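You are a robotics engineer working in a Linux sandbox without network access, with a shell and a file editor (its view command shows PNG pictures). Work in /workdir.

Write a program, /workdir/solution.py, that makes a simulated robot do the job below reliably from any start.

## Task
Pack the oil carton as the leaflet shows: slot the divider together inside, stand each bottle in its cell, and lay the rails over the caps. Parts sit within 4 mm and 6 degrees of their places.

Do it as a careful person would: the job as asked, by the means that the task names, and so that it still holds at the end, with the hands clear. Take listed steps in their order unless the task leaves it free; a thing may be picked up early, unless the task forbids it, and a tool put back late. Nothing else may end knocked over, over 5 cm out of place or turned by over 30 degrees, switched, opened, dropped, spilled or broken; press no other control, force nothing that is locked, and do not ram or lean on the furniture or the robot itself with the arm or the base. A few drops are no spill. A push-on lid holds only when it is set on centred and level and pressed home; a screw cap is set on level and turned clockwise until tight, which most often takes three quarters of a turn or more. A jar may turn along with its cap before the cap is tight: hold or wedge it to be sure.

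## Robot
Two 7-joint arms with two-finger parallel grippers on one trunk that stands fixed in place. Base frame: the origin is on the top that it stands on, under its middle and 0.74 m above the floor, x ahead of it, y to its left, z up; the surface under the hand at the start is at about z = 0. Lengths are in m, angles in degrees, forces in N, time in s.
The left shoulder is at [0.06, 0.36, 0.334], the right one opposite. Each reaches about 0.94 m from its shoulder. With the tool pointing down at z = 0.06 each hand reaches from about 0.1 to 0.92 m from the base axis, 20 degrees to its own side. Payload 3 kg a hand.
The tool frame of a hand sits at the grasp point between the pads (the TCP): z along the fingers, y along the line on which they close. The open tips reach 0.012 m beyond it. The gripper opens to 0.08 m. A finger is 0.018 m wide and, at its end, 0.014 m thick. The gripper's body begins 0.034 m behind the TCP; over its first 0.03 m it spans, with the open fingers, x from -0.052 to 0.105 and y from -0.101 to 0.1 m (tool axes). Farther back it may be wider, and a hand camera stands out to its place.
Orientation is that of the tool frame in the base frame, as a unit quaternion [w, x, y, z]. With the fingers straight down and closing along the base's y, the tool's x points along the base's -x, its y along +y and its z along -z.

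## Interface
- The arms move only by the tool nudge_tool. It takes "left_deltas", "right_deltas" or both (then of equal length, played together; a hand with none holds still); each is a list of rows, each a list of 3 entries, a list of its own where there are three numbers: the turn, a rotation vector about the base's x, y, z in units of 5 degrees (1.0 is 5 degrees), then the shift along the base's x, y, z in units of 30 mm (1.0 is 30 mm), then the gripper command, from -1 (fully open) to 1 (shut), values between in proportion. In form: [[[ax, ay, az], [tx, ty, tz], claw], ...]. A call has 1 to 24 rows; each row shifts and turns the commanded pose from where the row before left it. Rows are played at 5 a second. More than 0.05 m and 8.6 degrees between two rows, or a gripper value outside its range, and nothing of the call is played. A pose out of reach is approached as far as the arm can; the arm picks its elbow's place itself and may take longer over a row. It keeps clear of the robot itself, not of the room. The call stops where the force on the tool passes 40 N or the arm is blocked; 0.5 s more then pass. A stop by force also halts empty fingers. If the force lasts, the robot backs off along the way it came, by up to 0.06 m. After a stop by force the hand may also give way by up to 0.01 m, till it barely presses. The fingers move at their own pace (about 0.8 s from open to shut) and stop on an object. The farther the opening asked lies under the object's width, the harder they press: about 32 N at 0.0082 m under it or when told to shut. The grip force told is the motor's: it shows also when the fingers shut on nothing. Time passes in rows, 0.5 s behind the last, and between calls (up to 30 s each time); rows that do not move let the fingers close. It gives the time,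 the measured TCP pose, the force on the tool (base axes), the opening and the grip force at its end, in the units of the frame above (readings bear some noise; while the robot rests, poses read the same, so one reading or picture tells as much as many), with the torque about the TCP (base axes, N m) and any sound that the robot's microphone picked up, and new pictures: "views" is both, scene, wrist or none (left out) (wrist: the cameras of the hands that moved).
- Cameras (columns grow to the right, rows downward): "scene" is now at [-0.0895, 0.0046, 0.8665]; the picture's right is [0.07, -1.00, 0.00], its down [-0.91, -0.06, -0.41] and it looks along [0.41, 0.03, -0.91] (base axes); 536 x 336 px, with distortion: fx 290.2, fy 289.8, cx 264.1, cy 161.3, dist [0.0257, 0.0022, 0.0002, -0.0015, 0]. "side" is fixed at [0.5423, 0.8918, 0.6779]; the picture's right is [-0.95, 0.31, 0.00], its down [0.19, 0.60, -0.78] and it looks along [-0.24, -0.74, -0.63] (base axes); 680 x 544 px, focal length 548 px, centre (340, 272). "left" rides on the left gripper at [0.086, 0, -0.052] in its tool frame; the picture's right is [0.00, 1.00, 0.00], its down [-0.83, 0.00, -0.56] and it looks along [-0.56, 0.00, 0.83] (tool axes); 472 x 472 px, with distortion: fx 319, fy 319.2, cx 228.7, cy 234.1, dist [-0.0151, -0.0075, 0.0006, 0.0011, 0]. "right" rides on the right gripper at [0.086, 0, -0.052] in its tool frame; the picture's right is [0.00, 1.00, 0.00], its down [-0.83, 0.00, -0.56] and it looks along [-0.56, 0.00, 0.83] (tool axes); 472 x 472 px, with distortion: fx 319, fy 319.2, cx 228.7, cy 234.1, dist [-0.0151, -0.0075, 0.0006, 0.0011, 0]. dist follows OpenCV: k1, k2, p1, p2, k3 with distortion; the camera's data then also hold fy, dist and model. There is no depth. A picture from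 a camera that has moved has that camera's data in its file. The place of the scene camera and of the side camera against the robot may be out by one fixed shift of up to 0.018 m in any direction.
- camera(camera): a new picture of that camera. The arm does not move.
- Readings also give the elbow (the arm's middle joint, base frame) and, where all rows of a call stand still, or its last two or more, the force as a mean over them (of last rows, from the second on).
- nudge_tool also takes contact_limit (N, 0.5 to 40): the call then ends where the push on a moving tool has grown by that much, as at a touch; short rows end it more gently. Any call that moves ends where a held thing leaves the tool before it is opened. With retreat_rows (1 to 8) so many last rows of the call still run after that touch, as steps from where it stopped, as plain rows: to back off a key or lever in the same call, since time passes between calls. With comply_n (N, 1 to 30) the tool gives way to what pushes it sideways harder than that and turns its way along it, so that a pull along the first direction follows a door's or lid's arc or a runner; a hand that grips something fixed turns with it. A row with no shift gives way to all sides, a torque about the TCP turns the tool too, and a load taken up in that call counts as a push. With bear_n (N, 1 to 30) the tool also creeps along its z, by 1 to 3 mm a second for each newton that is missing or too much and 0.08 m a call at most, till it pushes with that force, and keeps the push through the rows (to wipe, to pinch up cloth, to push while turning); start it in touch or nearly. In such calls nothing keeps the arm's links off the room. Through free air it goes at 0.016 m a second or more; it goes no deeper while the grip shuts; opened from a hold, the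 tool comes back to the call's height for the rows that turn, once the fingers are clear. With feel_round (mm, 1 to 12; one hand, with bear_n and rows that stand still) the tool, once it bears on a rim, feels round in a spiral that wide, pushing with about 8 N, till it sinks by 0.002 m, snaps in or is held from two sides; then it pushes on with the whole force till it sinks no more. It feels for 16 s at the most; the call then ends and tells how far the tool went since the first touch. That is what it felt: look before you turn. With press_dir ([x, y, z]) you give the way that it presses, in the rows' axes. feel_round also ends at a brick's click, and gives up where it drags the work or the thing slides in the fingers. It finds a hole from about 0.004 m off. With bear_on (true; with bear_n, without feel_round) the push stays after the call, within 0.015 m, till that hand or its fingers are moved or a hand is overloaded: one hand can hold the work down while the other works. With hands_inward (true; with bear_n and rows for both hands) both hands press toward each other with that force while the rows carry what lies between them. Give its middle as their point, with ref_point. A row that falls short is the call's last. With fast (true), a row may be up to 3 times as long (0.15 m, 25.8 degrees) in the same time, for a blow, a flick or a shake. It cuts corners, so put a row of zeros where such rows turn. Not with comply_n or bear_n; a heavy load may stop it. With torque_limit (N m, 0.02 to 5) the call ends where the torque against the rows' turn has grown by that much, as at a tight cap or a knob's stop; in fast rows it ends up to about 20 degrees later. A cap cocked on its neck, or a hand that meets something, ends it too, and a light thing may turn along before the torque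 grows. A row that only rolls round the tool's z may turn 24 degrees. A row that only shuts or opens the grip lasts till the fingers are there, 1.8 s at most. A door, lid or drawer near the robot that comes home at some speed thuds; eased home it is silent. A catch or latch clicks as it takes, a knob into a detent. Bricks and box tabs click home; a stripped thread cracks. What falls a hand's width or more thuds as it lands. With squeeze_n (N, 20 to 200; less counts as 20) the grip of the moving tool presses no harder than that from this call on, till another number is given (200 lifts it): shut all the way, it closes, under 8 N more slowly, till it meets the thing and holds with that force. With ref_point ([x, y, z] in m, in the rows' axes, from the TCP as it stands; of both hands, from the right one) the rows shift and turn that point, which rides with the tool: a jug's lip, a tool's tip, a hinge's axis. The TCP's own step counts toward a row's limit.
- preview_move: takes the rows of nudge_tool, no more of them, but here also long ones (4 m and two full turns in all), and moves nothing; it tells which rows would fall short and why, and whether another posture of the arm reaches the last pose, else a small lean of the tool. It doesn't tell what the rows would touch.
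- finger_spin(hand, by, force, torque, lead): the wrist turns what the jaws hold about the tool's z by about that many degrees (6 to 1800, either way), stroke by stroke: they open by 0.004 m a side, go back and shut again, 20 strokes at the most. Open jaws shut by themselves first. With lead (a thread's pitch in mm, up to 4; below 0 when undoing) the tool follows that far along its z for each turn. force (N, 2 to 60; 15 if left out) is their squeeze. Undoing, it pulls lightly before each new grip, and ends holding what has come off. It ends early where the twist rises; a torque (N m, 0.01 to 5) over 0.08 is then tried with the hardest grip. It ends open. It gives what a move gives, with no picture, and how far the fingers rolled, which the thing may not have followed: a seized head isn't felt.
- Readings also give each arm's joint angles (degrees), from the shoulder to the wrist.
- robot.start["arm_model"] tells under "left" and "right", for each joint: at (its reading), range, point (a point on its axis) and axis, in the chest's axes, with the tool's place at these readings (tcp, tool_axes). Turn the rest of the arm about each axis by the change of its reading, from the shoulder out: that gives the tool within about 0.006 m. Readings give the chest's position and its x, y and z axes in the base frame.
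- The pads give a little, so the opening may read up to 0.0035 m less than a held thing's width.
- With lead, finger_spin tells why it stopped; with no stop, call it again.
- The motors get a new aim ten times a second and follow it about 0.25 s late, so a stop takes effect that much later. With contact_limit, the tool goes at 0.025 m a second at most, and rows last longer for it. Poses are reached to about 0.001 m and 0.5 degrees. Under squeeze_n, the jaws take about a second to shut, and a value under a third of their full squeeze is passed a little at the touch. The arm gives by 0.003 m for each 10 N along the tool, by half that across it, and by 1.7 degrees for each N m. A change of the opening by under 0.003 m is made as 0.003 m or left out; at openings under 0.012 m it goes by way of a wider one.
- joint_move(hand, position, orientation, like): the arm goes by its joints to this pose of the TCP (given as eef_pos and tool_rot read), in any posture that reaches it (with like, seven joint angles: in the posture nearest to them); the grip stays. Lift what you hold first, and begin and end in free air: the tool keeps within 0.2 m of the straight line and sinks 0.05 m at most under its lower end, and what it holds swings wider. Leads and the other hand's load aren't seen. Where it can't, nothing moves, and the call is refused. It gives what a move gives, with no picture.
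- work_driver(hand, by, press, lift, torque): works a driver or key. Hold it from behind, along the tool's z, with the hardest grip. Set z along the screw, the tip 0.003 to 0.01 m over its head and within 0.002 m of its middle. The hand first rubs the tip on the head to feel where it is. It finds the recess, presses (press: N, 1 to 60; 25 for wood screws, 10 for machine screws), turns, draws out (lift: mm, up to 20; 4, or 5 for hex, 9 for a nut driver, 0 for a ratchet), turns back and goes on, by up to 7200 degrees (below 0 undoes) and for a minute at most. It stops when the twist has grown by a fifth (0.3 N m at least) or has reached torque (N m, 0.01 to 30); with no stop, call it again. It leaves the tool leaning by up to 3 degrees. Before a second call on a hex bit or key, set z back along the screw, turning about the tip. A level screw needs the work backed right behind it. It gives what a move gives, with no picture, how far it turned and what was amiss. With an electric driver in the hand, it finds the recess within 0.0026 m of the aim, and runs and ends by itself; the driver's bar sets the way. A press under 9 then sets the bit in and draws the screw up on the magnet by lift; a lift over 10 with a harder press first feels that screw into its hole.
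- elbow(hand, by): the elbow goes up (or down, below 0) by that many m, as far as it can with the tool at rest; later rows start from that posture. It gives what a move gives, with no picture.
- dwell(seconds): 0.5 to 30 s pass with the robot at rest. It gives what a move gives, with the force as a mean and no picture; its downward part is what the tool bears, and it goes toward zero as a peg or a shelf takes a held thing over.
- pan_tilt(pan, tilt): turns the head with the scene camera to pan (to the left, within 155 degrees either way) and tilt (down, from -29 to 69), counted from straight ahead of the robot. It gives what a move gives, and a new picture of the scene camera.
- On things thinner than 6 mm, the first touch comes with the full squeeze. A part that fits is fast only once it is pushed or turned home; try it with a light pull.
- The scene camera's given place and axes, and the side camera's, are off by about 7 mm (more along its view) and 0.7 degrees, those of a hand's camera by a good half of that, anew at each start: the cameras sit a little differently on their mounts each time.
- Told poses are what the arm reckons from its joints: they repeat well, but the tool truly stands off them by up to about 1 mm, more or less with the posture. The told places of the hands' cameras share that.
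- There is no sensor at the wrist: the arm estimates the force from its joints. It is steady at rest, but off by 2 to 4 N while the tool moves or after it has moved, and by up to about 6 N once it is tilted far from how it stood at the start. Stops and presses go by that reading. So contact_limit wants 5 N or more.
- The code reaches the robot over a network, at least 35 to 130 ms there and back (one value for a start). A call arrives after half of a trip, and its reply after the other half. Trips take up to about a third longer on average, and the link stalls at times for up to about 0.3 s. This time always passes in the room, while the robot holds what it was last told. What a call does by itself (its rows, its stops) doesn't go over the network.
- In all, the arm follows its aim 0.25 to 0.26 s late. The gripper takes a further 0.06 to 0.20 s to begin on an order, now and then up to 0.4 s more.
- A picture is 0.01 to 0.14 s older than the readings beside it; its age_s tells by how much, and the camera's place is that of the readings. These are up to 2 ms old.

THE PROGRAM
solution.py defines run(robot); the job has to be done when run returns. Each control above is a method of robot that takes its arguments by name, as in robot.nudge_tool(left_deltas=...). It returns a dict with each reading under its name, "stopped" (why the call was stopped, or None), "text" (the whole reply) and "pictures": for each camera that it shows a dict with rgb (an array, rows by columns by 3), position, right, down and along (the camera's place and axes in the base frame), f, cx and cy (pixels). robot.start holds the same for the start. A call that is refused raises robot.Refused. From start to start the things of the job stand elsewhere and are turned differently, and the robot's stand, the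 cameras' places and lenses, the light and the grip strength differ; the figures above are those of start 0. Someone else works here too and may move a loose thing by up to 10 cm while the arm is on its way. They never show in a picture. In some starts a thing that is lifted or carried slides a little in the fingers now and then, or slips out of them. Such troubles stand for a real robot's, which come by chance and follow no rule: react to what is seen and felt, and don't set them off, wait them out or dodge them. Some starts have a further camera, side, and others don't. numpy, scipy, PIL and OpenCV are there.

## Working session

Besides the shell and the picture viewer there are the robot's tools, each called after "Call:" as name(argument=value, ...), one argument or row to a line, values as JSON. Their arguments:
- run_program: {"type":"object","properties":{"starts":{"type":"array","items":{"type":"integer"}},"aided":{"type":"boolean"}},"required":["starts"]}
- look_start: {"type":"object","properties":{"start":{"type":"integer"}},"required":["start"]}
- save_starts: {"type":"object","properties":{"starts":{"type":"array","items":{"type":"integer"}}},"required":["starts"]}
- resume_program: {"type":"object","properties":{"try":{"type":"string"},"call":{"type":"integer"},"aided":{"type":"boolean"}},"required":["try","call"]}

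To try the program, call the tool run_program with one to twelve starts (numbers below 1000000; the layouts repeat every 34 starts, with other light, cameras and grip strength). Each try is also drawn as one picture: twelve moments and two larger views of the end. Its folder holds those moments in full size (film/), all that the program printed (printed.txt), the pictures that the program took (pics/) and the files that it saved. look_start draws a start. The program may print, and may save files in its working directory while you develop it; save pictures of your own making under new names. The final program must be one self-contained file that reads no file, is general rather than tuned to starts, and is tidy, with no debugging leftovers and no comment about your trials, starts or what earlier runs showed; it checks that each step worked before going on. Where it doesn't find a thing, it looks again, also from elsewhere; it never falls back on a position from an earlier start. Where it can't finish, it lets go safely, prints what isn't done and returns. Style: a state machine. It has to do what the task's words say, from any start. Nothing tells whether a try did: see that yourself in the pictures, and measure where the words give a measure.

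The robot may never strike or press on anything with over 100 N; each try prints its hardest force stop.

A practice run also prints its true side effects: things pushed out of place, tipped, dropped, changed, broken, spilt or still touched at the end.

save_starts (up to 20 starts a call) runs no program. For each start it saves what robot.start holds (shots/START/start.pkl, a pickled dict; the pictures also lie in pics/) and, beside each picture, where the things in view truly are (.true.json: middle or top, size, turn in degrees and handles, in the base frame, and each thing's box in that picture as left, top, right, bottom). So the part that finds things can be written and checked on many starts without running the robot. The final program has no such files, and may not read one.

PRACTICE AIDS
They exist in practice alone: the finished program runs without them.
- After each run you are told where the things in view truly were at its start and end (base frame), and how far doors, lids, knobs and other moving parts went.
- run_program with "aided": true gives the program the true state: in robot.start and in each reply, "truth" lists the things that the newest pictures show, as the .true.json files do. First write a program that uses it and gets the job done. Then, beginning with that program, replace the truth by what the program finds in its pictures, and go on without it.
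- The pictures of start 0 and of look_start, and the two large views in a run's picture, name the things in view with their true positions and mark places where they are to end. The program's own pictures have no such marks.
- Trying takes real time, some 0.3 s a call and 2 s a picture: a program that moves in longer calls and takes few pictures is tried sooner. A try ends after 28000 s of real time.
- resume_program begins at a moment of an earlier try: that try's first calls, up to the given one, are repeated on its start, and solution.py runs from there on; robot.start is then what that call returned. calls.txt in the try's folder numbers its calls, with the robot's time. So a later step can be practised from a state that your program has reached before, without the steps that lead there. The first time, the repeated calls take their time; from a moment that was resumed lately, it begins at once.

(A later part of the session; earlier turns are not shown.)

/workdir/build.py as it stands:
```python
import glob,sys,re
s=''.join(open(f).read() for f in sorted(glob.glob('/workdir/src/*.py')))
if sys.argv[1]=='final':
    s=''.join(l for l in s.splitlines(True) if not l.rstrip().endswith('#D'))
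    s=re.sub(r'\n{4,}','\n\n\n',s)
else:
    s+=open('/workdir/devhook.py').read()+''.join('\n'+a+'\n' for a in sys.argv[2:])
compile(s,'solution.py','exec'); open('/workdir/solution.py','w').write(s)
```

```bash
cd /workdir && cat src/g_crew.py src/e_stray.py && cat devhook.py
```

```text
# ---------------------------------------------------------------- moving about

class Crew:
    """Moves the arms about the scene, one at a time, and takes pictures with them."""

    def __init__(self, arms, scene):
        self.arms, self.scene = arms, scene

    def other(self, arm):
        return self.arms[arm is self.arms[0]]

    def space(self, arm):
        other = self.other(arm)
        held = [] if other.load is None else part_blocks(other.load.part.kind, other.tool @ other.load.in_hand)
        return Space(arm, other.chain, other.joints, self.scene.blocks() + held)

    @staticmethod
    def carried(arm):
        points = hand_points(arm.opening)
        return points if arm.load is None else np.vstack([points, arm.load.points()])

    def travel(self, arm, joints):
        """Moves an arm to a posture by a clear way; tells whether it got there."""
        if np.abs(joints - arm.joints).max() < 1:
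            return True
        way = self.space(arm).route(joints, self.carried(arm))
        if way is None or len(way) > 1: say('route', arm.name, None if way is None else len(way), arm.joints, joints)  #D
        if way is None:
            arm.barred.append(joints)
        for posture in way or ():
            start = arm.joints
            arrived = arm.swing(posture)
            if arm.stopped and not arm.lost_load():
                arm.bumps.append(arm.joints)
                arm.swing(start)
            if not arrived or arm.lost_load():
                return False
        return way is not None

    def park(self, arm):
        if np.abs(arm.joints - arm.parked).max() > 15 and not self.travel(arm, arm.parked):
            arm.rise_to(0.36)
            self.travel(arm, arm.parked)

    def go(self, arm, joints):
        self.park(self.other(arm))
        return self.travel(arm, joints)

    def look_at(self, arm, target, distance, yaws, tilts=(34, 25, 15, 5)):
        """A picture of the target from the handiest of the given directions, or None."""
        self.park(self.other(arm))
        mount = camera_mount(arm.eye.error)
        ways = list(itertools.product(yaws, tilts))
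        goals = np.array([tool_pose(target, yaw, tilt) @ pose(-mount[:3, 3] - distance * mount[:3, 2]) for yaw, tilt in ways])
        costs, joints = self.space(arm).rate((goals,), (self.carried(arm),))
        costs += travel(arm.joints, joints) + [0.08 * abs(tilts[0] - tilt) for _, tilt in ways]
        for i in np.argsort(costs)[:4]:
            if np.isfinite(costs[i]) and self.travel(arm, joints[i]):
                return arm.look().without(arm.load_hulls())
        return None

    def look_with(self, arms, target, *way):
        """A picture of the target by one of the arms, by choice the one on its side; or None."""
        views = (self.look_at(arm, target, *way) for arm in sorted(arms, key=lambda arm: -arm.side * target[1]))
        return next((view for view in views if view is not None), None)


# ---------------------------------------------------------------- measuring parts close by

@dataclass
class Load:
    """A held part, its frame in the tool, and the picture and the frame from when it was gripped."""
    part: Part
    how: Handling
    in_hand: np.ndarray
    reference: View
    gripped: np.ndarray
    shown: bool = True

    def points(self):
        return apply(self.in_hand, part_points(self.part.kind))

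    def fits(self, opening):
        return self.how.width[0] < opening < self.how.width[1]

    def slide_to(self, in_hand):
        """How far the part has slid, at the most, if it now has that frame in the tool."""
        return np.abs(part_hull(self.part.kind, inverse(self.gripped) @ in_hand) - part_points(self.part.kind)).max()

    def change(self, view, spread):
        """The held bottle's or rail's frame by comparing fits to the view and to the reference, and the fit's support."""
        before, _ = fit_held(self.reference, self.part.kind, self.gripped, spread)
        now, support = fit_held(view, self.part.kind, self.in_hand, spread, search=spread is SLID)
        return now @ inverse(before) @ self.gripped, support

    def measure(self, view, keen=False):
        """Finds how the part now sits between the pads. If keen, a bottle's lean counts too."""
        kind = self.part.kind
        if self.how.grip is Grip.ACROSS:
            return
        if self.part.astray:
            found, score = fit_gripped_strip(view, kind, self.gripped)
        elif kind in STRIP_LENGTH:
            found, score = track_strip(self.reference, self.gripped, view, kind, self.in_hand)
        else:
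            found, score = self.change(view, SWUNG if kind == "rail" else SLID if keen else SHIFTED)
            say('shifts', self.slide_to(found) * 1000, round(score, 2))  #D
            if score < (0.85 if kind == "rail" else 0.45) or self.slide_to(found) > 0.0015:
                found, score = self.change(view, SLID)
            if self.slide_to(found) < 0.0015:
                found = self.gripped
        change = inverse(self.gripped) @ found  #D
        say('held', round(score, 2), change[:3, 3] * 1000, turn_vector(change[:3, :3]), round(view.opening * 1000, 1))  #D
        self.shown = score > (0.4 if self.part.astray else 0.55)
        if self.shown:
            self.in_hand = found

    def hangs_askew(self):
        """Tells whether a rail has swung or slid so far that it had better be laid down and taken anew."""
        return self.part.kind == "rail" and (not self.shown or self.slide_to(self.in_hand) > 0.025)


def sight(view, part, close=True):
    """The part's frame as the view shows it near where it is expected, or None."""
    if part.kind in COLOURS:
        frame, score = fit_bottle(view, part.kind, part.frame)
    elif part.kind == "rail":
        frame, score = fit_rail(view, part.frame, LYING)
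        if score < 0.75 and part.slot is not None:
            frame, score = max((frame, score + 0.1), fit_rail(view, part.frame, PERCHED), key=lambda item: item[1])
    elif part.slot is None:
        frame, score = fit_strip(view, part.kind, part.frame, (0.003 if close else 0.011, 0.005, 0, 0, 1.5))
    else:
        frame, score = fit_strip(view, part.kind, part.frame, (0.002, 0.002, 0.004, 2, 0))
        if score < 0.7:
            frame, score = fit_strip(view, part.kind, shifted(part.frame, 0.02 * UP), (0.006, 0.003, 0.04, 16, 0))
    change = inverse(part.frame) @ frame  #D
    say('sight', part.kind, round(score, 2), change[:3, 3] * 1000, turn_vector(change[:3, :3]))  #D
    return frame if score > 0.55 else None


def is_seated(kind, frame, seat, within=0.003):
    """Tells whether a part at the frame sits in its seat, either way round."""
    error = inverse(seat) @ frame
    if error[0, 0] < 0:
        error = error @ spot_pose((0, 0, 180))
    if kind in COLOURS:
        return np.linalg.norm(error[:2, 3]) < within
    rise = (part_hull(kind, error) - part_points(kind))[:, 2].max()
    if kind in STRIP_LENGTH:
        return rise < 0.003 and np.linalg.norm(error[:2, 3]) < within + 0.001
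    return rise < 0.005 and np.linalg.norm(error[:2, 3]) < within and abs(pose_spot(error)[2]) < 2


def shows_in_place(view, part):
    """Tells whether the view shows a good part of a packed bottle's or rail's top, and that where it was put."""
    top = ring(CAP_RADIUS, BOTTLE_HEIGHT) if part.kind in COLOURS else rail_outline(RAIL[1])[0]
    frame = sight(view, part) if view.sees(apply(part.frame, top)).mean() > 0.3 else None
    return frame is not None and is_seated(part.kind, frame, part.frame)


# ---------------------------------------------------------------- ways into the carton

def strip_entry(kind, doubt):
    """Frames of a strip over its seat: one corner dips into its groove and goes up against the wall, then the other follows.

    doubt is how far off the strip may be along its length.
    """
    half, rim = STRIP_LENGTH[kind] / 2, CARTON[2] - CARTON_FLOOR

    def leaning(outward, height, rise):
        outward += np.sign(outward) * doubt
        return pose((-half - outward, 0, rim + height), turn([0, -np.degrees(rise / half / 2), 0])) @ pose((half, 0, 0))

    dipped, touching, level = leaning(-0.0017, -0.003, 0.007), leaning(0.001, -0.003, 0.007), leaning(0.001, -0.003, 0)
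    return [leaning(-0.0017, 0.006, 0.007), dipped, dipped, touching, touching, level, level,
            leaning(0.0003, -0.005, 0), leaning(0.0002, -0.014, 0)]


def rail_entry(side):
    """Frames of a rail over its seat: one wall dips beside the caps and lines them up, then the other follows."""
    wall, caps = side * (RAIL[1] / 2 - RAIL_WALL), RAIL[2] - RAIL_WALL

    def leaning(outward, height, roll):
        return pose((0, wall + side * outward, caps + height), turn([-side * roll, 0, 0])) @ pose((0, -wall, 0))

    dipped, touching, level = leaning(0.003, -0.003, 12), leaning(-0.001, -0.003, 12), leaning(-0.001, -0.003, 0)
    return [leaning(0.003, 0.006, 12), dipped, dipped, touching, touching, level, level, leaning(0, -0.007, 0)]


def entry(kind, attempt):
    """Frames, relative to the seat, through which a part goes in. The first is still clear of everything."""
    if kind in COLOURS:
        return [pose((0, 0, 0.1))]
    return rail_entry(1 if attempt % 2 else -1) if kind == "rail" else strip_entry(kind, 0.0015 * ((attempt - 1) % 3))


# ---------------------------------------------------------------- finding a strip that has come to lie anyhow

class EdgeMap:
    """The edges in a view, and which of them the known blocks hide or account for."""

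    def __init__(self, view, blocks):
        self.view, self.camera = view, view.camera
        rows, columns = np.indices(view.raw.shape[:2], np.float32)[:, ::2, ::2]
        rays = unit(np.dstack([(np.dstack([columns, rows]) - view.centre) / view.focal, np.ones_like(rows)]))
        depths = np.array([block.depths(self.camera, rays) for block in blocks])
        known = cv2.morphologyEx(np.uint8(depths.argmin(0)), cv2.MORPH_GRADIENT, np.ones((3, 3))) > 0
        depth, self.novel = (cv2.resize(np.float32(image), view.raw.shape[1::-1], interpolation=cv2.INTER_NEAREST) * view.free
                             for image in (depths.min(0), 1 - 0.7 * known))
        slopes = np.stack(np.gradient(np.log(view.colours(0.9) + 0.2), axis=(1, 0)))
        tensor = np.dstack([(slopes[i] * slopes[j]).mean(-1) for i, j in ((0, 0), (0, 1), (1, 1))])
        self.layers = {blur: np.dstack([cv2.GaussianBlur(tensor, (0, 0), blur), depth, self.novel, view.brown()])
                       for blur in (SHARP, SOFT)}

    def read(self, points, tangents, blur):
        """At the points: the edge strength across and along the tangents, and whether they show, are novel and are brown."""
        pixels = self.view.project(points, self.camera)
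        u, v = np.moveaxis(unit(self.view.project(points + 0.001 * tangents, self.camera) - pixels), -1, 0)
        xx, xy, yy, depth, novel, brown = np.moveaxis(sample(self.layers[blur], pixels), -1, 0)
        along = u * u * xx + 2 * u * v * xy + v * v * yy
        across, along = (np.sqrt(np.maximum(energy, 0)) for energy in (xx + yy - along, along))
        shown = np.linalg.norm(points - self.camera[:3, 3], axis=-1) < depth + 0.004
        return across / (across + 0.02), along / (along + 0.02), shown, novel, brown

    def edge_evidence(self, points, tangents, blur):
        across, along, shown, novel, _ = self.read(points, tangents, blur)
        evidence = across - 0.4 * along - 0.3
        return shown * np.minimum(evidence, novel * evidence)

    def straight_edges(self):
        """Rays through the two ends of each novel straight edge in the picture."""
        for tint, scale in itertools.product(((0.33, 0.33, 0.33), (0, 0, 1)), (0.6, 0.3)):
            grey = np.uint8(np.clip(100 * np.log(self.view.colours() @ np.float32(tint) + 0.2) + 160, 0, 255))
            lines = cv2.createLineSegmentDetector(scale=scale, quant=1.0).detect(grey)[0]
            for ends in () if lines is None else lines.reshape(-1, 2, 2):
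                if np.linalg.norm(ends[1] - ends[0]) > 22 and sample(self.novel, np.linspace(*ends, 12)).mean() > 0.6:
                    yield np.c_[(ends - self.view.centre) / self.view.focal, (1, 1)] @ self.camera[:3, :3].T


SHARP, SOFT = 0.6, 2


def stray_lines(maps, centre, reach, most):
    """Straight edges in space within reach of the centre, as (point, direction); the clearest first."""
    heights, found = lattice(*[np.arange(0.002, 0.14, 0.004)] * 2), []
    for source in maps:
        eye = source.camera[:3, 3]
        for rays in source.straight_edges():
            a, b = (eye + (z[:, None] - eye[2]) / ray[2] * ray for z, ray in zip(heights.T, rays))
            length, off = np.linalg.norm(b - a, axis=1), np.linalg.norm((a + b)[:, :2] / 2 - centre[:2], axis=1)
            fitting = (length > 0.025) & (length < 0.22) & (np.abs(b - a)[:, 2] < 0.7 * length) & (off < reach)
            if fitting.any():
                a, b, length = a[fitting, None], b[fitting, None], length[fitting]
                points = a + np.linspace(0, 1, 8)[:, None] * (b - a)
                scores = sum(edges.edge_evidence(points, unit(b - a), SHARP).mean(1) for edges in maps)
                i = scores.argmax()
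                found.append((scores[i] * np.sqrt(min(length[i], 0.1)), (a + b)[i, 0] / 2, unit(b - a)[i, 0]))
    lines = []
    for _, point, direction in sorted(found, key=lambda item: -item[0]):
        if not any(abs(direction @ d) > 0.998 and np.linalg.norm(np.cross(point - p, d)) < 0.004 for p, d in lines):
            lines.append((point, direction))
    return lines[:most]


def plate_scores(maps, kind, frames, blur, spacing=0.007):
    """Evidence for a strip at each of the frames: edges along its outline and its slots, and an even face between."""
    half = STRIP_LENGTH[kind] / 2
    corners = np.array([(half, 0, 0), (half, 0, STRIP_HEIGHT), (-half, 0, STRIP_HEIGHT), (-half, 0, 0)])
    lines = list(zip(corners, np.roll(corners, -1, 0))) + [((x, 0, z), (x, 0, STRIP_HEIGHT / 2)) for x, z in SLOTS[kind]]
    points, tangents = segments(lines, spacing, 0.004)
    face = lattice(np.linspace(0.007 - half, half - 0.007, round(half / spacing)), (0,), (0.008, 0.023, 0.039, 0.054))
    face = face[np.all([np.abs(face[:, 0] - x) > 0.006 for x, _ in SLOTS[kind]], axis=0)]
    axes, origins = frames[:, :3, :3].swapaxes(1, 2), frames[:, None, :3, 3]
    total = 0
    for edges in maps:
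        facing = np.abs((unit(edges.camera[:3, 3] - origins[:, 0]) * axes[:, 1]).sum(1))
        total += edges.edge_evidence(points @ axes + origins, tangents @ axes, blur).sum(1) * np.minimum(0.4 + 4 * facing, 1)
        across, along, shown, _, brown = edges.read(face @ axes + origins, axes[:, :1], SHARP)
        even = np.minimum(0.1, 0.45 - np.maximum(across, along)) - 0.3 * np.abs(brown - (kind == "long"))
        total += (even * shown).sum(1) * np.clip(3 * facing - 0.5, 0, 1)
    sunk = np.maximum(0, -0.002 - (corners @ axes + origins)[..., 2].min(1))
    return total * spacing / (4 * half + 2 * STRIP_HEIGHT) / len(maps) - 10 * sunk


def refine_plate(maps, kind, frame):
    """Shifts and turns a strip's frame to where the evidence is best; gives that frame and the evidence."""
    moves = np.vstack([np.zeros(6), np.random.default_rng(0).normal(size=(150, 6))]) * (1, 1, 1, 1500, 600, 600)
    middle = pose(STRIP_HEIGHT / 2 * UP)
    for size in np.geomspace(0.003, 0.0003, 12):
        steps = np.tile(np.eye(4), (len(moves), 1, 1))
        steps[:, :3, :3], steps[:, :3, 3] = turn(size * moves[:, 3:]), size * moves[:, :3]
        frames = frame @ middle @ steps @ inverse(middle)
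        scores = plate_scores(maps, kind, frames, SOFT if size > 0.0015 else SHARP)
        frame = frames[scores.argmax()]
    return frame, scores.max()


def find_stray(maps, kind, centre, reach):
    """The frame of a strip that lies or leans within reach of the centre, and the evidence for it."""
    half, found = STRIP_LENGTH[kind] / 2, []
    placings = np.array([pose(axes=turn([roll, 0, 0])) @ pose((along, 0, -STRIP_HEIGHT))
                         for roll in range(-120, 121, 6) for along in np.arange(0.01 - half, half - 0.01, 0.006)])
    for point, direction in stray_lines(maps, centre, reach, 60):
        side = unit(np.cross(UP, direction))
        frames = pose(point, np.c_[direction, side, np.cross(direction, side)]) @ placings
        scores = plate_scores(maps, kind, frames, SOFT, 0.016)
        found.append((scores.max(), frames[scores.argmax()]))
    over = pose(STRIP_HEIGHT * UP, turn([180, 0, 0]))
    found = [refine_plate(maps, kind, frame @ flip)
             for _, frame in sorted(found, key=lambda item: -item[0])[:6] for flip in (np.eye(4), over)]
    keep('strays', found)  #D
    return max(found, key=lambda item: item[1] + 0.01 * item[0][2, 2], default=(None, 0))

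import pickle, time, traceback, copy
np.set_printoptions(precision=2, suppress=True, linewidth=220)
MM = np.array([1000, 1000, 1])
DEV = {'views': [], 'keep': {}, 'job': None, 'calls': 0, 'out': None, 'last': None, 'state': ''}
def say(*a):
    if a[0] == '--':
        DEV['state'] = a[1]
        if a[1] in ('GRASP', 'RELEASE', 'VERIFY', 'APPROACH', 'CARRY'): return
    print('#%d v%d' % (DEV['calls'], len(DEV['views']) - 1), *[round(float(x), 4) if isinstance(x, (float, np.floating)) else x for x in a], file=DEV['out'], flush=True)
def keep(name, x):
    if isinstance(x, Scene): x = dict(carton=x.carton, rack=x.rack, leaflet=x.leaflet, wall=x.wall, loose=[(p.kind, p.frame.copy()) for p in x.loose])
    DEV['keep'].setdefault(name, []).append(copy.deepcopy(x))
def logged(arm, view):
    j = DEV['job']; m = j.move
    DEV['views'].append(dict(hand=arm.name, call=DEV['calls'], tool=view.tool, opening=view.opening, state=DEV['state'], kind=m.part.kind if m else None,
        in_hand=None if arm.load is None else arm.load.in_hand.copy(), carton=None if j.scene.carton is None else j.scene.carton.copy(), slot=None if m is None or m.slot is None else j.scene.slots.index(m.slot),
        filled=[s.filled for s in j.scene.slots], truth=DEV['last'].get('truth'), pic={k: v for k, v in DEV['last']['pictures'][arm.name].items() if k != 'rgb'}))
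    return view
class Spy:
    def __init__(s, robot): s.r = robot; s.start = robot.start; s.Refused = robot.Refused; s.log = []
    def __getattr__(s, name):
        def call(**k):
            DEV['calls'] += 1
            try: reply = getattr(s.r, name)(**k)
            except s.r.Refused as e:
                say('REFUSED', name, str(e)[:150]); raise
            DEV['last'] = reply
            s.log.append((DEV['calls'], name, k, {a: b for a, b in reply.items() if a not in ('pictures', 'text')}))
            odd = {a: b for a, b in reply.items() if b is not None and not (a in ('text', 'pictures', 'time', 'truth', 'taken') or 'joints allow' in a or 'so far' in a or 'every row' in a or a.startswith(('left_', 'right_', 'chest', 'head')))}
            if odd: say('NOTE', name, str(odd)[:230])
            return reply
        return call
def dev_run(robot):
    DEV['out'] = open('out.txt', 'w'); spy = Spy(robot); t = time.process_time()
    DEV['job'] = job = Job(spy)
    try:
        if 'preset' in globals(): preset(job)
        job.run()
    except BaseException: say('CRASH', traceback.format_exc()); print('CRASH')
    import resource; say('END cpu', round(time.process_time() - t), 'MB', resource.getrusage(resource.RUSAGE_SELF).ru_maxrss // 1024, 'time', [l[3].get('time') for l in spy.log if l[3].get('time')][-1:])
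    pickle.dump(dict(views=DEV['views'], keep=DEV['keep'], log=spy.log, eyes={a.name: (a.eye.error, a.eye.white) for a in job.arms}), open('dev.pkl', 'wb'))
```

```bash
cd /workdir && cat src/f_scene.py
```

```text
# ---------------------------------------------------------------- what is known of the table

@dataclass(eq=False)
class Slot:
    """A place in the carton, given in the carton's frame."""
    kind: str
    frame: np.ndarray
    filled: bool = False
    tries: int = 0


@dataclass(eq=False)
class Part:
    """A part that is not packed yet. Its frame lies under its middle, x along its length.

    slot is given for a part that sits badly in that slot. A strip is astray if it lies or leans anyhow.
    """
    kind: str
    frame: np.ndarray
    rack_index: int = None
    slot: Slot = None
    failures: int = 0
    set_aside: bool = False
    astray: bool = False

    @property
    def fallen(self):
        return self.astray or not is_upright(self.frame)

    def middle(self):
        return apply(self.frame, part_size(self.kind)[2] / 2 * UP)


def leaflet_slots():
    """The places of all parts, in the leaflet's order."""
    def slot(kind, x, y, z=CARTON_FLOOR, yaw=0):
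        return Slot(kind, spot_pose((x * CELL_PITCH, y * CELL_PITCH, yaw), z))
    rail_z = CARTON_FLOOR + BOTTLE_HEIGHT + RAIL_WALL - RAIL[2]
    return ([slot("long", 0, y) for y in (-0.5, 0.5)]
            + [slot("short", x, 0, yaw=90) for x in (0, -1, 1)]
            + [slot("blue", x, y) for x in (-1.5, 1.5) for y in (-1, 1)]
            + [slot("green", x, y) for x in (-0.5, 0.5) for y in (-1, 1)]
            + [slot("orange", x, 0) for x in (-1.5, -0.5, 0.5, 1.5)]
            + [slot("rail", 0, y, rail_z) for y in (0, -1, 1)])


def part_size(kind):
    if kind in COLOURS:
        return np.array([2 * BOTTLE_RADIUS, 2 * BOTTLE_RADIUS, BOTTLE_HEIGHT])
    return RAIL if kind == "rail" else np.array([STRIP_LENGTH[kind], STRIP_THICKNESS, STRIP_HEIGHT])


def part_blocks(kind, frame):
    if kind in COLOURS:
        return [standing(frame, (2 * radius, 2 * radius, height), rounded=True, margin=0.004)
                for radius, height in ((BOTTLE_RADIUS, BOTTLE_SHOULDER + 0.007), (CAP_RADIUS, BOTTLE_HEIGHT))]
    return [standing(frame, part_size(kind), margin=0.002)]


def part_points(kind):
    if kind in COLOURS:
        return bottle_hull()[::2]
    length, width, height = part_size(kind)
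    return lattice(np.linspace(-length / 2, length / 2, 9), (-width / 2, width / 2), (0, height))


def part_hull(kind, frame):
    return apply(frame, part_points(kind))


class Scene:
    def __init__(self):
        self.carton = self.rack = self.leaflet = None
        self.wall = NEAREST_WALL
        self.racked = list(range(len(RACK_ORDER)))
        self.loose = []
        self.slots = leaflet_slots()

    def frame_of(self, slot):
        return spot_pose(self.carton) @ slot.frame

    def move_carton(self, spot):
        """Takes the carton's new spot; it looks the same after half a turn, so its ends are kept."""
        yaw = spot[2] if self.carton is None else self.carton[2] + wrap(spot[2] - self.carton[2], 180)
        self.carton = np.r_[spot[:2], yaw]

    def carton_hull(self):
        return apply(spot_pose(self.carton), box_corners(CARTON))

    def in_carton(self, frame):
        return (np.abs((inverse(spot_pose(self.carton)) @ frame)[:2, 3]) < CARTON[:2] / 2).all()

    def in_rack(self, frame):
        return self.rack is not None and (np.abs((inverse(spot_pose(self.rack)) @ frame)[:2, 3]) < RACK[:2] / 2).all()

    def cell_at(self, frame):
        """The bottle's slot in which the frame lies, or None."""
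        return next((slot for slot in self.slots if slot.kind in COLOURS
                     and np.linalg.norm((self.frame_of(slot) - frame)[:2, 3]) < 0.012), None)

    def next_slot(self):
        return next((slot for slot in self.slots if not slot.filled), None)

    def misses(self, kind):
        """Tells whether fewer parts of the kind are known than their empty slots need."""
        return sum(part.kind == kind for part in self.loose) < len(self.empty(kind))

    def empty(self, kind):
        return [slot for slot in self.slots if slot.kind == kind and not slot.filled]

    def packed(self, kinds):
        return [slot for slot in self.slots if slot.filled and slot.kind in kinds]

    def top_layer(self):
        """The packed rails, and the packed bottles that have no rail over them."""
        rails = self.packed(("rail",))
        bare = [slot for slot in self.packed(COLOURS) if all(rail.frame[1, 3] != slot.frame[1, 3] for rail in rails)]
        return [Part(slot.kind, self.frame_of(slot), slot=slot) for slot in rails + bare]

    def packed_hulls(self):
        """Hulls of the packed parts that stand out over the carton's rim."""
        cap = np.vstack([ring(CAP_RADIUS, BOTTLE_HEIGHT), ring(CAP_RADIUS, CARTON[2] - CARTON_FLOOR)])
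        return ([apply(self.frame_of(slot), cap) for slot in self.packed(COLOURS)]
                + [part_hull("rail", self.frame_of(slot)) for slot in self.packed(("rail",))])

    def take(self, part):
        self.loose.remove(part)
        self.racked = [i for i in self.racked if i != part.rack_index]

    def settle(self, part):
        """Counts a part that lies in its slot as packed."""
        self.take(part)
        part.slot.filled = True

    def leave(self, part):
        self.loose.append(part)
        if part.rack_index is not None:
            self.racked.append(part.rack_index)

    def blocks(self, without=None):
        blocks = [standing(pose((self.wall + 0.1, 0, 0)), (0.2, 2.4, 1.2), margin=0.015)]
        if self.leaflet is None:
            blocks += [standing(pose((0.35, 0, 0)), (0.7, 1.8, 0.1)), standing(pose((0.66, 0, 0)), (0.2, 1.8, 0.27))]
        else:
            blocks += [standing(leaflet_frame(self.leaflet), (LEAFLET[0], width, depth), (LEAFLET[0] / 2, 0, -depth), margin=0.007)
                       for width, depth in ((LEAFLET[1], 0.01), (LEAFLET[1] - 0.06, 0.12))]
        if self.carton is not None:
            frame, (length, width, height) = spot_pose(self.carton), CARTON
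            for side in (-1, 1):
                blocks += [standing(frame, (0.012, width, height), (side * (length / 2 - 0.006), 0, 0)),
                           standing(frame, (length, 0.012, height), (0, side * (width / 2 - 0.006), 0))]
        if self.rack is not None:
            blocks.append(standing(spot_pose(self.rack), RACK))
        for part in self.loose:
            if part is not without:
                blocks += part_blocks(part.kind, part.frame)
        for slot in self.slots:
            if slot.filled:
                blocks += part_blocks(slot.kind, self.frame_of(slot))
        return blocks

    def sights(self):
        """The known things as boxes of their true size, for telling what they hide in a picture."""
        frame, (length, width, height) = spot_pose(self.carton), CARTON
        blocks = FIXED_BLOCKS + [standing(spot_pose(self.rack), RACK * (1, 1, 0.2))]
        for side in (-1, 1):
            blocks += [standing(spot_pose(self.rack), RACK * (0.1, 1, 1), (side * RACK_BARS, 0, 0)),
                       standing(frame, (0.009, width, height), (side * (length - 0.009) / 2, 0, 0)),
                       standing(frame, (length, CARTON_WALL, height), (0, side * (width - CARTON_WALL) / 2, 0))]
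        parts = [part for part in self.loose if not part.astray]
        parts += [Part(slot.kind, self.frame_of(slot)) for slot in self.slots if slot.filled]
        tops = [standing(part.frame, RAIL * (1, 1, 0.02), RAIL * UP) for part in parts if part.kind == "rail"]
        return blocks + tops + [block for part in parts for block in part_blocks(part.kind, part.frame)]

    def edge_maps(self, views):
        leaflet = apply(leaflet_frame(self.leaflet), lattice((0, 1), (-0.5, 0.5), (0,)) * (*LEAFLET, 0))
        return [EdgeMap(view.without([leaflet]), self.sights()) for view in views]

    def free_frames(self, part):
        """Frames on the table at which the part would lie well clear of everything, the roomiest first."""
        blocks = FIXED_BLOCKS[1:] + self.blocks(part) + [standing(spot_pose(self.carton), CARTON)]
        yaws = (0,) if part.kind in COLOURS else range(0, 180, 30)
        leftmost = max([NARROWEST_TABLE - 0.1, self.carton[1], self.rack[1]] + [other.frame[1, 3] for other in self.loose])
        frames = np.array([spot_pose(spot) for spot in lattice(np.arange(0.2, 0.56, 0.025), np.arange(-0.6, leftmost, 0.025), yaws)])
        points = part_points(part.kind)[::2] @ frames[:, :3, :3].swapaxes(1, 2) + frames[:, None, :3, 3]
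        gaps = np.min([block.distance(points.reshape(-1, 3)).reshape(len(frames), -1).min(1) for block in blocks], axis=0)
        return [frames[i] for i in np.argsort(-gaps) if gaps[i] > 0.025]


# ---------------------------------------------------------------- choosing grips

@dataclass
class Hold:
    """A pose of the tool in a part's frame. The penalty tells how ill it suits for taking the part on to the carton."""
    frame: np.ndarray
    cost: float
    penalty: float = 0.0


class Grip(Enum):
    PROPER = auto()     # as the part goes into the carton
    ACROSS = auto()     # across the whole width of a fallen part
    PRESS = auto()      # closed fingertips on top of a fallen part


@dataclass
class Handling:
    """How one kind of part is handled."""
    kind: str
    holds: list
    turns: tuple        # yaws under which the part looks the same
    drops: tuple        # heights over its seat at which it may be let go
    hover: float        # height of its foot while it is carried
    opening: float      # opening to take it
    release: float      # opening to let it go
    width: tuple        # range of the opening while it is held
    engaged: float      # height over its seat under which it finds its own way down
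    clasp: float = 0.0  # opening asked while it is held
    squeeze: float = 200
    sink: float = 0.0   # how far beyond the hold the fingertips feel for what the part lies on
    rolls: tuple = (0,)  # turns about its top edge that the closing fingers may give a strip
    grip: Grip = Grip.PROPER

    def frames(self):
        return [hold.frame for hold in self.holds]


def handling(kind):
    if kind in COLOURS:
        tilts = ((10, 0), (0, 0.1), (20, 0.6), (30, 2), (45, 5), (60, 7), (75, 9), (90, 11),
                 (-12, 2), (-25, 5), (-40, 7), (-50, 8), (-60, 10), (-75, 11), (-90, 11))
        holds = [Hold(tool_pose((0, 0, 0.087), 0, tilt), cost) for tilt, cost in tilts]
        return Handling(kind, holds, tuple(range(0, 360, 15)), (0.0008,), 0.118, 0.042, 0.031, (0.015, 0.025), 0.02)
    if kind == "rail":
        tilts = ((10, 0), (0, 0.3), (20, 0.8), (28, 1.8), (34, 3), (-12, 3), (45, 7))
        places = ((0.015, 0), (0.0, 1), (0.035, 2), (0.055, 8), (0.075, 10), (-0.02, 10), (-0.05, 12), (-0.075, 14))
        holds = [Hold(tool_pose((-along, 0, RAIL[2] - 0.0008), 0, tilt), cost + 40 * abs(along - 0.015), penalty)
                 for tilt, cost in tilts for along, penalty in places if tilt < 40 or along < -0.04]
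        return Handling(kind, holds, (0, 180), (0.0008,), 0.16, 0.042, 0.039, (0.0278, 0.034), 0.005, 0.0265, 20)
    tilts = ((15, 0), (8, 0.6), (0, 1.2), (24, 1.5), (33, 3))
    holds = [Hold(tool_pose((0, 0, STRIP_HEIGHT - depth), 0, tilt), cost + extra)
             for tilt, cost in tilts for depth, extra in ((0.009, 0), (0.003, 0.8), (0.0, 1.4)) if tilt < 30 or depth < 0.005]
    return Handling(kind, holds, (0, 180), (0.001, 0.005, 0.01), 0.118, 0.022, 0.014, (0.0008, 0.005), 0.03)


def righting(kind):
    """The proper holds of a strip, also off its middle, for one that leans and is righted by the closing fingers."""
    how = handling(kind)
    places = {"long": (0, -0.03, 0.03, -0.07, 0.07), "short": (0, -0.048, 0.048)}[kind]
    holds = [Hold(shifted(hold.frame, (along, 0, 0)), hold.cost + 60 * abs(along)) for hold in how.holds for along in places]
    return replace(how, holds=holds, rolls=(0, -14, 14, -28, 28))


def across(kind):
    """Holds round a fallen bottle's body, or lightly on the two long edges of a fallen strip."""
    how = replace(handling(kind), grip=Grip.ACROSS)
    if kind in COLOURS:
        holds = [Hold(tool_pose((0, 0, z), 0, tilt) @ pose((0, 0, -0.005)), 100 * abs(z - 0.035), 10 * (not 0 < tilt < 80))
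                 for z, tilt in lattice((0.012, 0.03, 0.047), (50, 70, 90, 110, 130, -50, -70, -90, -110, -130))]
        return replace(how, holds=holds, opening=0.056, release=0.052, width=(0.035, 0.043))
    face = pose(STRIP_HEIGHT / 2 * UP, turn([90, 0, 0]))
    places = {"long": (0.025, 0.072, 0.09), "short": (0.01, 0.06)}[kind]
    holds = []
    for along, side, yaw, tilt in lattice(places, (-1, 1), (0, 180), range(-45, 46, 15)):
        frame = face @ tip_pose((side * along, 0, 0.003), yaw, tilt)
        covers_middle = side * apply(frame, (0, 0, -0.07))[0] < 0.055
        holds.append(Hold(frame, abs(tilt) / 10 + 30 * along, 10 * covers_middle))
    return replace(how, holds=holds, opening=0.076, release=0.076, width=(0.058, 0.064), clasp=0.06, squeeze=20, sink=0.009)


def pressing(part):
    """Holds in which the closed fingertips stand on a lying part."""
    if part.kind in COLOURS:
        axis, places = part.frame[:3, 2], apply(part.frame, [0.03 * UP]) + BOTTLE_RADIUS * UP
    else:
        axis, places = part.frame[:3, 0], part.middle() + np.outer((-0.44, -0.3, 0, 0.3, 0.44), STRIP_LENGTH[part.kind] * part.frame[:3, 0])
    holds = [Hold(inverse(part.frame) @ tip_pose(place + 0.004 * UP, heading(axis) + yaw, tilt), abs(tilt) / 10)
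             for place in places for yaw, tilt in lattice((0, 90, 180, 270), range(-60, 61, 15))]
    return replace(handling(part.kind), holds=holds, turns=(0,), drops=(0,), opening=0, release=0, sink=0.012, grip=Grip.PRESS)


@dataclass
class Option:
    """A way to stand over a part or a place: the part's frame, the hold, and the posture after the shift lift."""
    cost: float
    frame: np.ndarray
    hold: int
    opening: float
    joints: np.ndarray
    drop: float
    lift: np.ndarray


@dataclass
class Move:
    """One part's way to a slot of the carton or, without a slot, to a free frame on the table."""
    cost: float
    arm: Arm
    part: Part
    how: Handling
    pick: Option
    goal: np.ndarray
    slot: Slot = None
    place: Option = None
    attempts: int = 0
    tried: list = field(default_factory=list)

    @property
    def hold(self):
        return self.how.holds[self.pick.hold].frame


SWINGS = ((0.0,), (-45.0, 45.0), (-80.0, 80.0))
EFFORTS = [(swings, slant) for swings in SWINGS[:2] for slant in (0.0, 0.08)] + [(SWINGS[2], 0.0)]
EASY_COST = 8.0
HARD_COST = 12.0
STANDOFF = 0.035
LOOKING_OPENING = 0.04


def way_up(tool):
    """The steepest direction in which the tool's pads can slide off what is between them."""
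    return unit(UP - tool[2, 1] * tool[:3, 1])


def backed_off(tool, by=STANDOFF):
    return shifted(tool, by * way_up(tool))


def options(space, how, frame, holds, opening, drops=(0.0,), swings=(0.0,), slant=0.0):
    """All ways in which the arm can take or leave a part at the frame, the cheapest first.

    With a slant, the hand hovers that much farther from its shoulder instead of straight over the part.
    """
    combos = list(itertools.product(range(len(holds)), how.turns, drops))
    frames = [frame @ spot_pose((0, 0, yaw)) for _, yaw, _ in combos]
    low = np.array([shifted(f, drop * UP) @ holds[i] for f, (i, _, drop) in zip(frames, combos)])
    outward = slant * unit(frame[:2, 3] - space.arm.chain.shoulder[:2])
    rise = max(how.hover - part_hull(how.kind, frame)[:, 2].min(), 0.07)
    lifts = np.array([(*outward, rise - drop) for _, _, drop in combos])
    ways = np.linspace([STANDOFF * way_up(tool) for tool in low], lifts, 3) if slant or frame[2, 2] < 0.999 else [lifts]
    stops = [low] + [np.array([shifted(tool, by) for tool, by in zip(low, way)]) for way in ways]
    openings = [opening] + [max(opening, LOOKING_OPENING)] * (len(ways) - 1) + [FULL_OPENING]
    costs, joints = space.rate(stops, [hand_points(opening) for opening in openings], swings)
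    found = [Option(2 * cost / len(stops) + 80 * drop + 15 * slant, f, i, opening, q, drop, lift)
             for cost, f, (i, _, drop), q, lift in zip(costs, frames, combos, joints, lifts) if np.isfinite(cost)
             and (not slant or space.is_clear(part_hull(how.kind, f) + np.linspace(STANDOFF * UP, lift, 8)[:, None]))]
    return sorted(found, key=lambda option: option.cost)


def travel(start, goal):
    return np.abs(np.subtract(goal, start)).max(-1) / 100


def cheapest(moves):
    return min((move for move in moves if move is not None), key=lambda move: move.cost, default=None)


class Planner:
    """Chooses the part, the arm, the grip and the posture for each move."""

    def __init__(self, arms, scene):
        self.arms, self.scene = arms, scene

    def other(self, arm):
        return self.arms[arm is self.arms[0]]

    def space(self, arm, without=None):
        """The arm's room while the other arm is parked."""
        strips = [part for part in self.scene.loose if part.kind in STRIP_LENGTH and part is not without]
        edges = [part_hull(part.kind, part.frame) for part in strips if without is not None and without.fallen]
        return Space(arm, self.other(arm).chain, self.other(arm).parked, self.scene.blocks(without), edges)

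    def picks(self, arm, part, how, swings=(0.0,), slant=0.0):
        opening = how.release if self.scene.in_carton(part.frame) else how.opening
        space, edge, found = self.space(arm, part), pose((STRIP_HEIGHT - 0.008) * UP), []
        for roll in how.rolls:
            frame = part.frame @ edge @ pose(axes=turn([roll, 0, 0])) @ inverse(edge)
            if frame[2, 2] >= part.frame[2, 2] - 0.01:
                found += [replace(pick, cost=pick.cost + abs(roll) / 10)
                          for pick in options(space, how, frame, how.frames(), opening, swings=swings, slant=slant)]
        return sorted(found, key=lambda pick: pick.cost)

    def moves(self, arm, part, how, goals, swings=(0.0,), slant=0.0):
        """The arm's ways of taking the part to the goals, which are frames with a cost of their own."""
        picks = self.picks(arm, part, how, swings, slant)[:60]
        used, space = sorted({pick.hold for pick in picks}), self.space(arm, part)
        for goal, extra in goals if picks else ():
            places = options(space, how, goal, [how.holds[i].frame for i in used], how.release, how.drops, swings)
            for pick in picks:
                rest = [place.cost + travel(pick.joints, place.joints) for place in places if used[place.hold] == pick.hold]
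                if rest:
                    hold = how.holds[pick.hold]
                    cost = pick.cost + min(rest) + 0.7 * travel(arm.joints, pick.joints) + 2 * part.failures
                    yield Move(cost + extra + hold.cost + hold.penalty * self.scene.in_carton(goal), arm, part, how, pick, goal)

    def best_move(self, parts, goals, holding=handling):
        """The cheapest move of one of the parts to one of the goals, or None."""
        best = None
        for effort in EFFORTS if goals else ():
            best = cheapest([best] + [move for arm in self.arms for part in parts
                                      for move in self.moves(arm, part, holding(part.kind), goals, *effort)])
            if best is not None and best.cost < EASY_COST + goals[0][1]:
                break
        return best

    def spare_goals(self, part, away_from=()):
        """Free frames, each with the cost of taking the part from there to a slot of its kind; the cheapest first."""
        slot = min((slot for slot in self.scene.slots if slot.kind == part.kind), key=lambda slot: slot.filled)
        seat, tried, goals = self.scene.frame_of(slot), [], []
        for frame in self.scene.free_frames(part):
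            out = [np.linalg.norm(frame[:2, 3] - arm.chain.shoulder[:2]) for arm in self.arms]
            crowded = any(np.linalg.norm(frame[:2, 3] - other[:2, 3]) < 0.22 for other in away_from)
            known = any((np.abs(wrap(pose_spot(frame) - spot, 180)) < (0.11, 0.11, 50)).all() for spot in tried)
            if 0.33 < min(out) < 0.55 and not crowded and not known:
                tried.append(pose_spot(frame))
                move = cheapest(move for arm in self.arms for move in
                                self.moves(arm, Part(part.kind, frame), handling(part.kind), [(seat, 0)]))
                if move is not None:
                    goals.append((frame, move.cost))
                if len(tried) == 24:
                    break
        return sorted(goals, key=lambda goal: goal[1])[:12]

    def lying_goals(self, part, spare):
        """Frames at the spare goals where a fallen part would lie handy, each with its cost; the cheapest first."""
        how, goals = across(part.kind), []
        holds = [hold.frame for hold in how.holds if not hold.penalty]
        for (frame, _), yaw in itertools.product(spare[:5], range(0, 360, 90)):
            frame = laid(part.kind, (*frame[:2, 3], yaw))
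            costs = [pick.cost for arm in self.arms for pick in options(self.space(arm, part), how, frame, holds, how.opening)]
            if costs and self.space(self.arms[0], part).is_clear(part_hull(part.kind, frame)):
                goals.append((frame, HARD_COST + min(costs)))
        return sorted(goals, key=lambda goal: goal[1])[:8]

    def plan(self, slot, parts):
        """The next move towards filling the slot with one of the parts. What is astray or would get hemmed in comes first."""
        urgent = [part for part in self.scene.loose if part.astray or slot.kind in COLOURS and self.gets_hemmed_in(part)]
        for part in sorted(urgent, key=lambda part: part in parts):
            move = self.fetch(slot, [part]) if part in parts else self.best_move([part], self.spare_goals(part))
            if move is None and not part.astray:
                move = self.clear_around([part])
            if move is not None:
                return move
        rest = [part for part in parts if not part.astray]
        return self.fetch(slot, rest) or self.clear_around(parts)

    def fetch(self, slot, parts):
        """The move that takes one of the parts straight to the slot or, if that is hard, to a handier place first."""
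        move = self.best_move(parts, [(self.scene.frame_of(slot), 0)])
        if move is not None:
            move.slot = slot
        movable = [part for part in parts if part.kind not in STRIP_LENGTH and (move is None or not part.set_aside)]
        if movable and (move is None or move.cost > HARD_COST):
            move = cheapest([move, self.best_move(movable, self.spare_goals(movable[0]))])
        for part in parts:
            if move is None and part.fallen:
                move = (self.rescue_bottle(part) if part.kind in COLOURS else self.rescue_strip(part, slot)) or self.drag(part)
        return move

    def rescue_bottle(self, part):
        """A move that stands a fallen bottle up, or lays it down where it is easier to take; or None."""
        spare = self.spare_goals(part)
        lying = self.lying_goals(part, spare)
        return self.best_move([part], spare + lying, across) or self.best_move([part], lying)

    def rescue_strip(self, part, slot):
        """A move that rights a fallen strip, offers it to the other hand, or lays it down where it is easier to take; or None."""
        seat, how = self.scene.frame_of(slot), across(part.kind)
        move = self.best_move([part], [(seat, 0)], righting)
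        if move is not None:
            return replace(move, slot=slot)
        moves = [Move(pick.cost + how.holds[pick.hold].cost + how.holds[pick.hold].penalty, arm, part, how, pick, seat, slot)
                 for arm in self.arms for swings in SWINGS[:2] for pick in self.picks(arm, part, how, swings)]
        for move in sorted(moves, key=lambda move: move.cost)[:6]:
            if self.meeting(move, move.hold) is not None:
                return move
        return self.best_move([part], self.lying_goals(part, self.spare_goals(part)), across) if moves else None

    def meeting(self, move, hold):
        """The posture in which the move's arm holds out its strip, and the other arm's move from there on; or None."""
        giver, taker, how = move.arm, self.other(move.arm), handling(move.part.kind)
        usable = {place.hold for swings in SWINGS for place in
                  options(self.space(taker, move.part), how, move.goal, how.frames(), how.release, how.drops, swings)}
        frames = np.array([spot_pose((x, y, yaw), 0.24) @ pose(axes=turn([roll, 0, 0])) for x, y, yaw, roll in
                           lattice((0.3, 0.42), (-0.1, 0.1), range(0, 360, 30), (-55, -35, 35, 55))])
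        hand = [hand_points(FULL_OPENING)]
        costs, postures = self.space(giver, move.part).rate([frames @ hold], hand)
        reach = [self.space(taker, move.part).rate([frames @ spot_pose((0, 0, yaw)) @ how.holds[0].frame], hand)[0] for yaw in how.turns]
        rough, found = costs + np.min(reach, axis=0), []
        for i in np.argsort(rough)[:min(12, np.isfinite(rough).sum())]:
            space = Space(taker, giver.chain, postures[i], self.scene.blocks(move.part))
            found += [(postures[i], replace(move, cost=costs[i] + pick.cost + how.holds[pick.hold].cost, arm=taker, how=how, pick=pick))
                      for pick in options(space, how, frames[i], how.frames(), how.opening) if pick.hold in usable]
        return min(found, key=lambda item: item[1].cost, default=None)

    def drag(self, part):
        """A move that slides a lying part along the table to where it can be taken across its width, or None."""
        hull, is_bottle = part_hull(part.kind, part.frame), part.kind in COLOURS
        if hull[:, 2].max() > 0.05 or not is_bottle and abs(part.frame[2, 1]) < 0.8:
            return None
        bearings = heading(part.frame[:, 2 if is_bottle else 0]) + np.arange(0, 360, 180 if is_bottle else 45)
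        blocks = FIXED_BLOCKS[1:] + self.scene.blocks(part)
        for distance, bearing in itertools.product(np.arange(0.03, 0.22, 0.03), bearings):
            path = np.linspace(0, distance + 0.02, 10)[:, None] * spot_pose((0, 0, bearing))[:3, 0]
            gaps = np.array([[block.distance(hull + shift).min() for block in blocks] for shift in path])
            if (gaps < np.minimum(gaps[0], 0) - 0.003).any() or not self.can_take(part, distance * unit(path[-1])):
                continue
            move = cheapest(move for arm in self.arms for swings in SWINGS[:2]
                            for move in self.moves(arm, part, pressing(part), [(shifted(part.frame, path[-1]), 0)], swings)
                            if self.space(arm, part).is_clear(apply(part.frame @ move.hold, hand_points(0)) + path[:, None]))
            if move is not None:
                return move
        return None

    def can_take(self, part, shift):
        """Tells whether the part, once it is shifted, can be taken across its width with ease."""
        how = across(part.kind)
        return any(pick.cost < EASY_COST for arm in self.arms
                   for pick in options(self.space(arm, part), how, shifted(part.frame, shift), how.frames(), how.opening))

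    def gets_hemmed_in(self, part):
        """Tells whether the part stands so near the carton that it could hardly be taken once that is full."""
        full = copy.copy(self.scene)
        if part.slot is not None or part.set_aside or np.linalg.norm(part.frame[:2, 3] - full.carton[:2]) > 0.25:
            return False
        full.loose, full.slots = [], [replace(slot, filled=True) for slot in full.slots]
        how, later = handling(part.kind), Planner(self.arms, full)
        holds = [hold.frame for hold in how.holds if hold.cost < EASY_COST]
        picks = (pick for swings in SWINGS for arm in self.arms
                 for pick in options(later.space(arm), how, part.frame, holds, how.opening, swings=swings))
        return not any(pick.cost < HARD_COST for pick in picks)

    def clear_around(self, parts):
        """A move that takes the nearest loose neighbour of the parts out of their way, or None."""
        def distance(other):
            return min(np.linalg.norm(other.frame[:2, 3] - part.frame[:2, 3]) for part in parts)

        frames = [part.frame for part in parts] + [spot_pose(self.scene.carton)]
        for other in sorted(self.scene.loose, key=distance):
            if 0 < distance(other) < 0.25 and other.kind not in STRIP_LENGTH and other.slot is None and not other.set_aside:
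                move = self.best_move([other], self.spare_goals(other, frames))
                if move is not None:
                    return move
        return None
```

```bash
cd /workdir && python build.py dev "$(cat drop2.py)" && cat after.sh lg.sh ev.py
```

```text
#!/bin/bash
# after.sh RUN START [lines]: log after the first forced drop
awk '/DROPPED|TOPPLED/{p=1} p' runs/$(printf %03d $1)_start$2/out.txt | grep -v "^#[0-9]* v[0-9]* \(fallen\|find_carton\|route\|-- LOCATE\|-- CHOOSE\|shifts\|rack\|survey\)" | cut -c1-${4:-170} | head -${3:-40}
#!/bin/bash
# lg.sh RUN START V0 V1
awk -v a=$3 -v b=$4 '{v=substr($2,2)+0; if(v>=a&&v<=b) print}' runs/$(printf %03d $1)_start$2/out.txt | cut -c1-${5:-200}
# compact event list of a run: python ev.py RUN [START...]
import sys,glob,re
for f in sorted(glob.glob('/workdir/runs/%03d_start*/out.txt'%int(sys.argv[1]))):
    s=f.split('start')[1].split('/')[0]
    if sys.argv[2:] and s not in sys.argv[2:]: continue
    out=[]; kind=''; prev=''
    for l in open(f):
        w=l.split(); tag=w[1] if len(w)>1 else ''; t=' '.join(w[2:]); e=None
        nums=[float(x) for x in re.findall(r'-?\d+\.\d*',t)]
        if t.startswith('plan'): kind=w[3]; e=('aside:'+kind) if not t.endswith('slot') else None
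        elif t.startswith('held') and (nums[0]<0.7 or max(map(abs,nums[1:7]))>1.2): e='held:%s%s'%(kind,[nums[0],nums[1],nums[3],nums[5]])
        elif t.startswith('sight') and (nums[0]<0.6 or max(map(abs,nums[1:3]))>4): e='sight:%s%s'%(w[3],nums[:3])
        elif t.startswith('NOTE') and 'stopped' in t: e='stop(%s %s)'%(kind,'touch' if 'as much as was asked' in t else t[5:110])
        elif t.startswith('route') and 'None' in t: e='noroute'
        elif t.startswith(('LOST','BADLY','NO PLAN','REFUSED','CRASH')): e=t[:70]+(' '+kind if 'BADLY' in t else '')
        elif t in ('-- SURVEY','-- PUT_BACK') and tag!='v-1': e=t[3:]
        elif t.startswith('survey') and not any('survey' in o for o in out): e='survey:'+w[-1]
        if e and e!=prev: out.append(tag+':'+e)
        if e: prev=e
    print(s,' '.join(out)[:int(1500 if not sys.argv[2:] else 5000)]); print()
```

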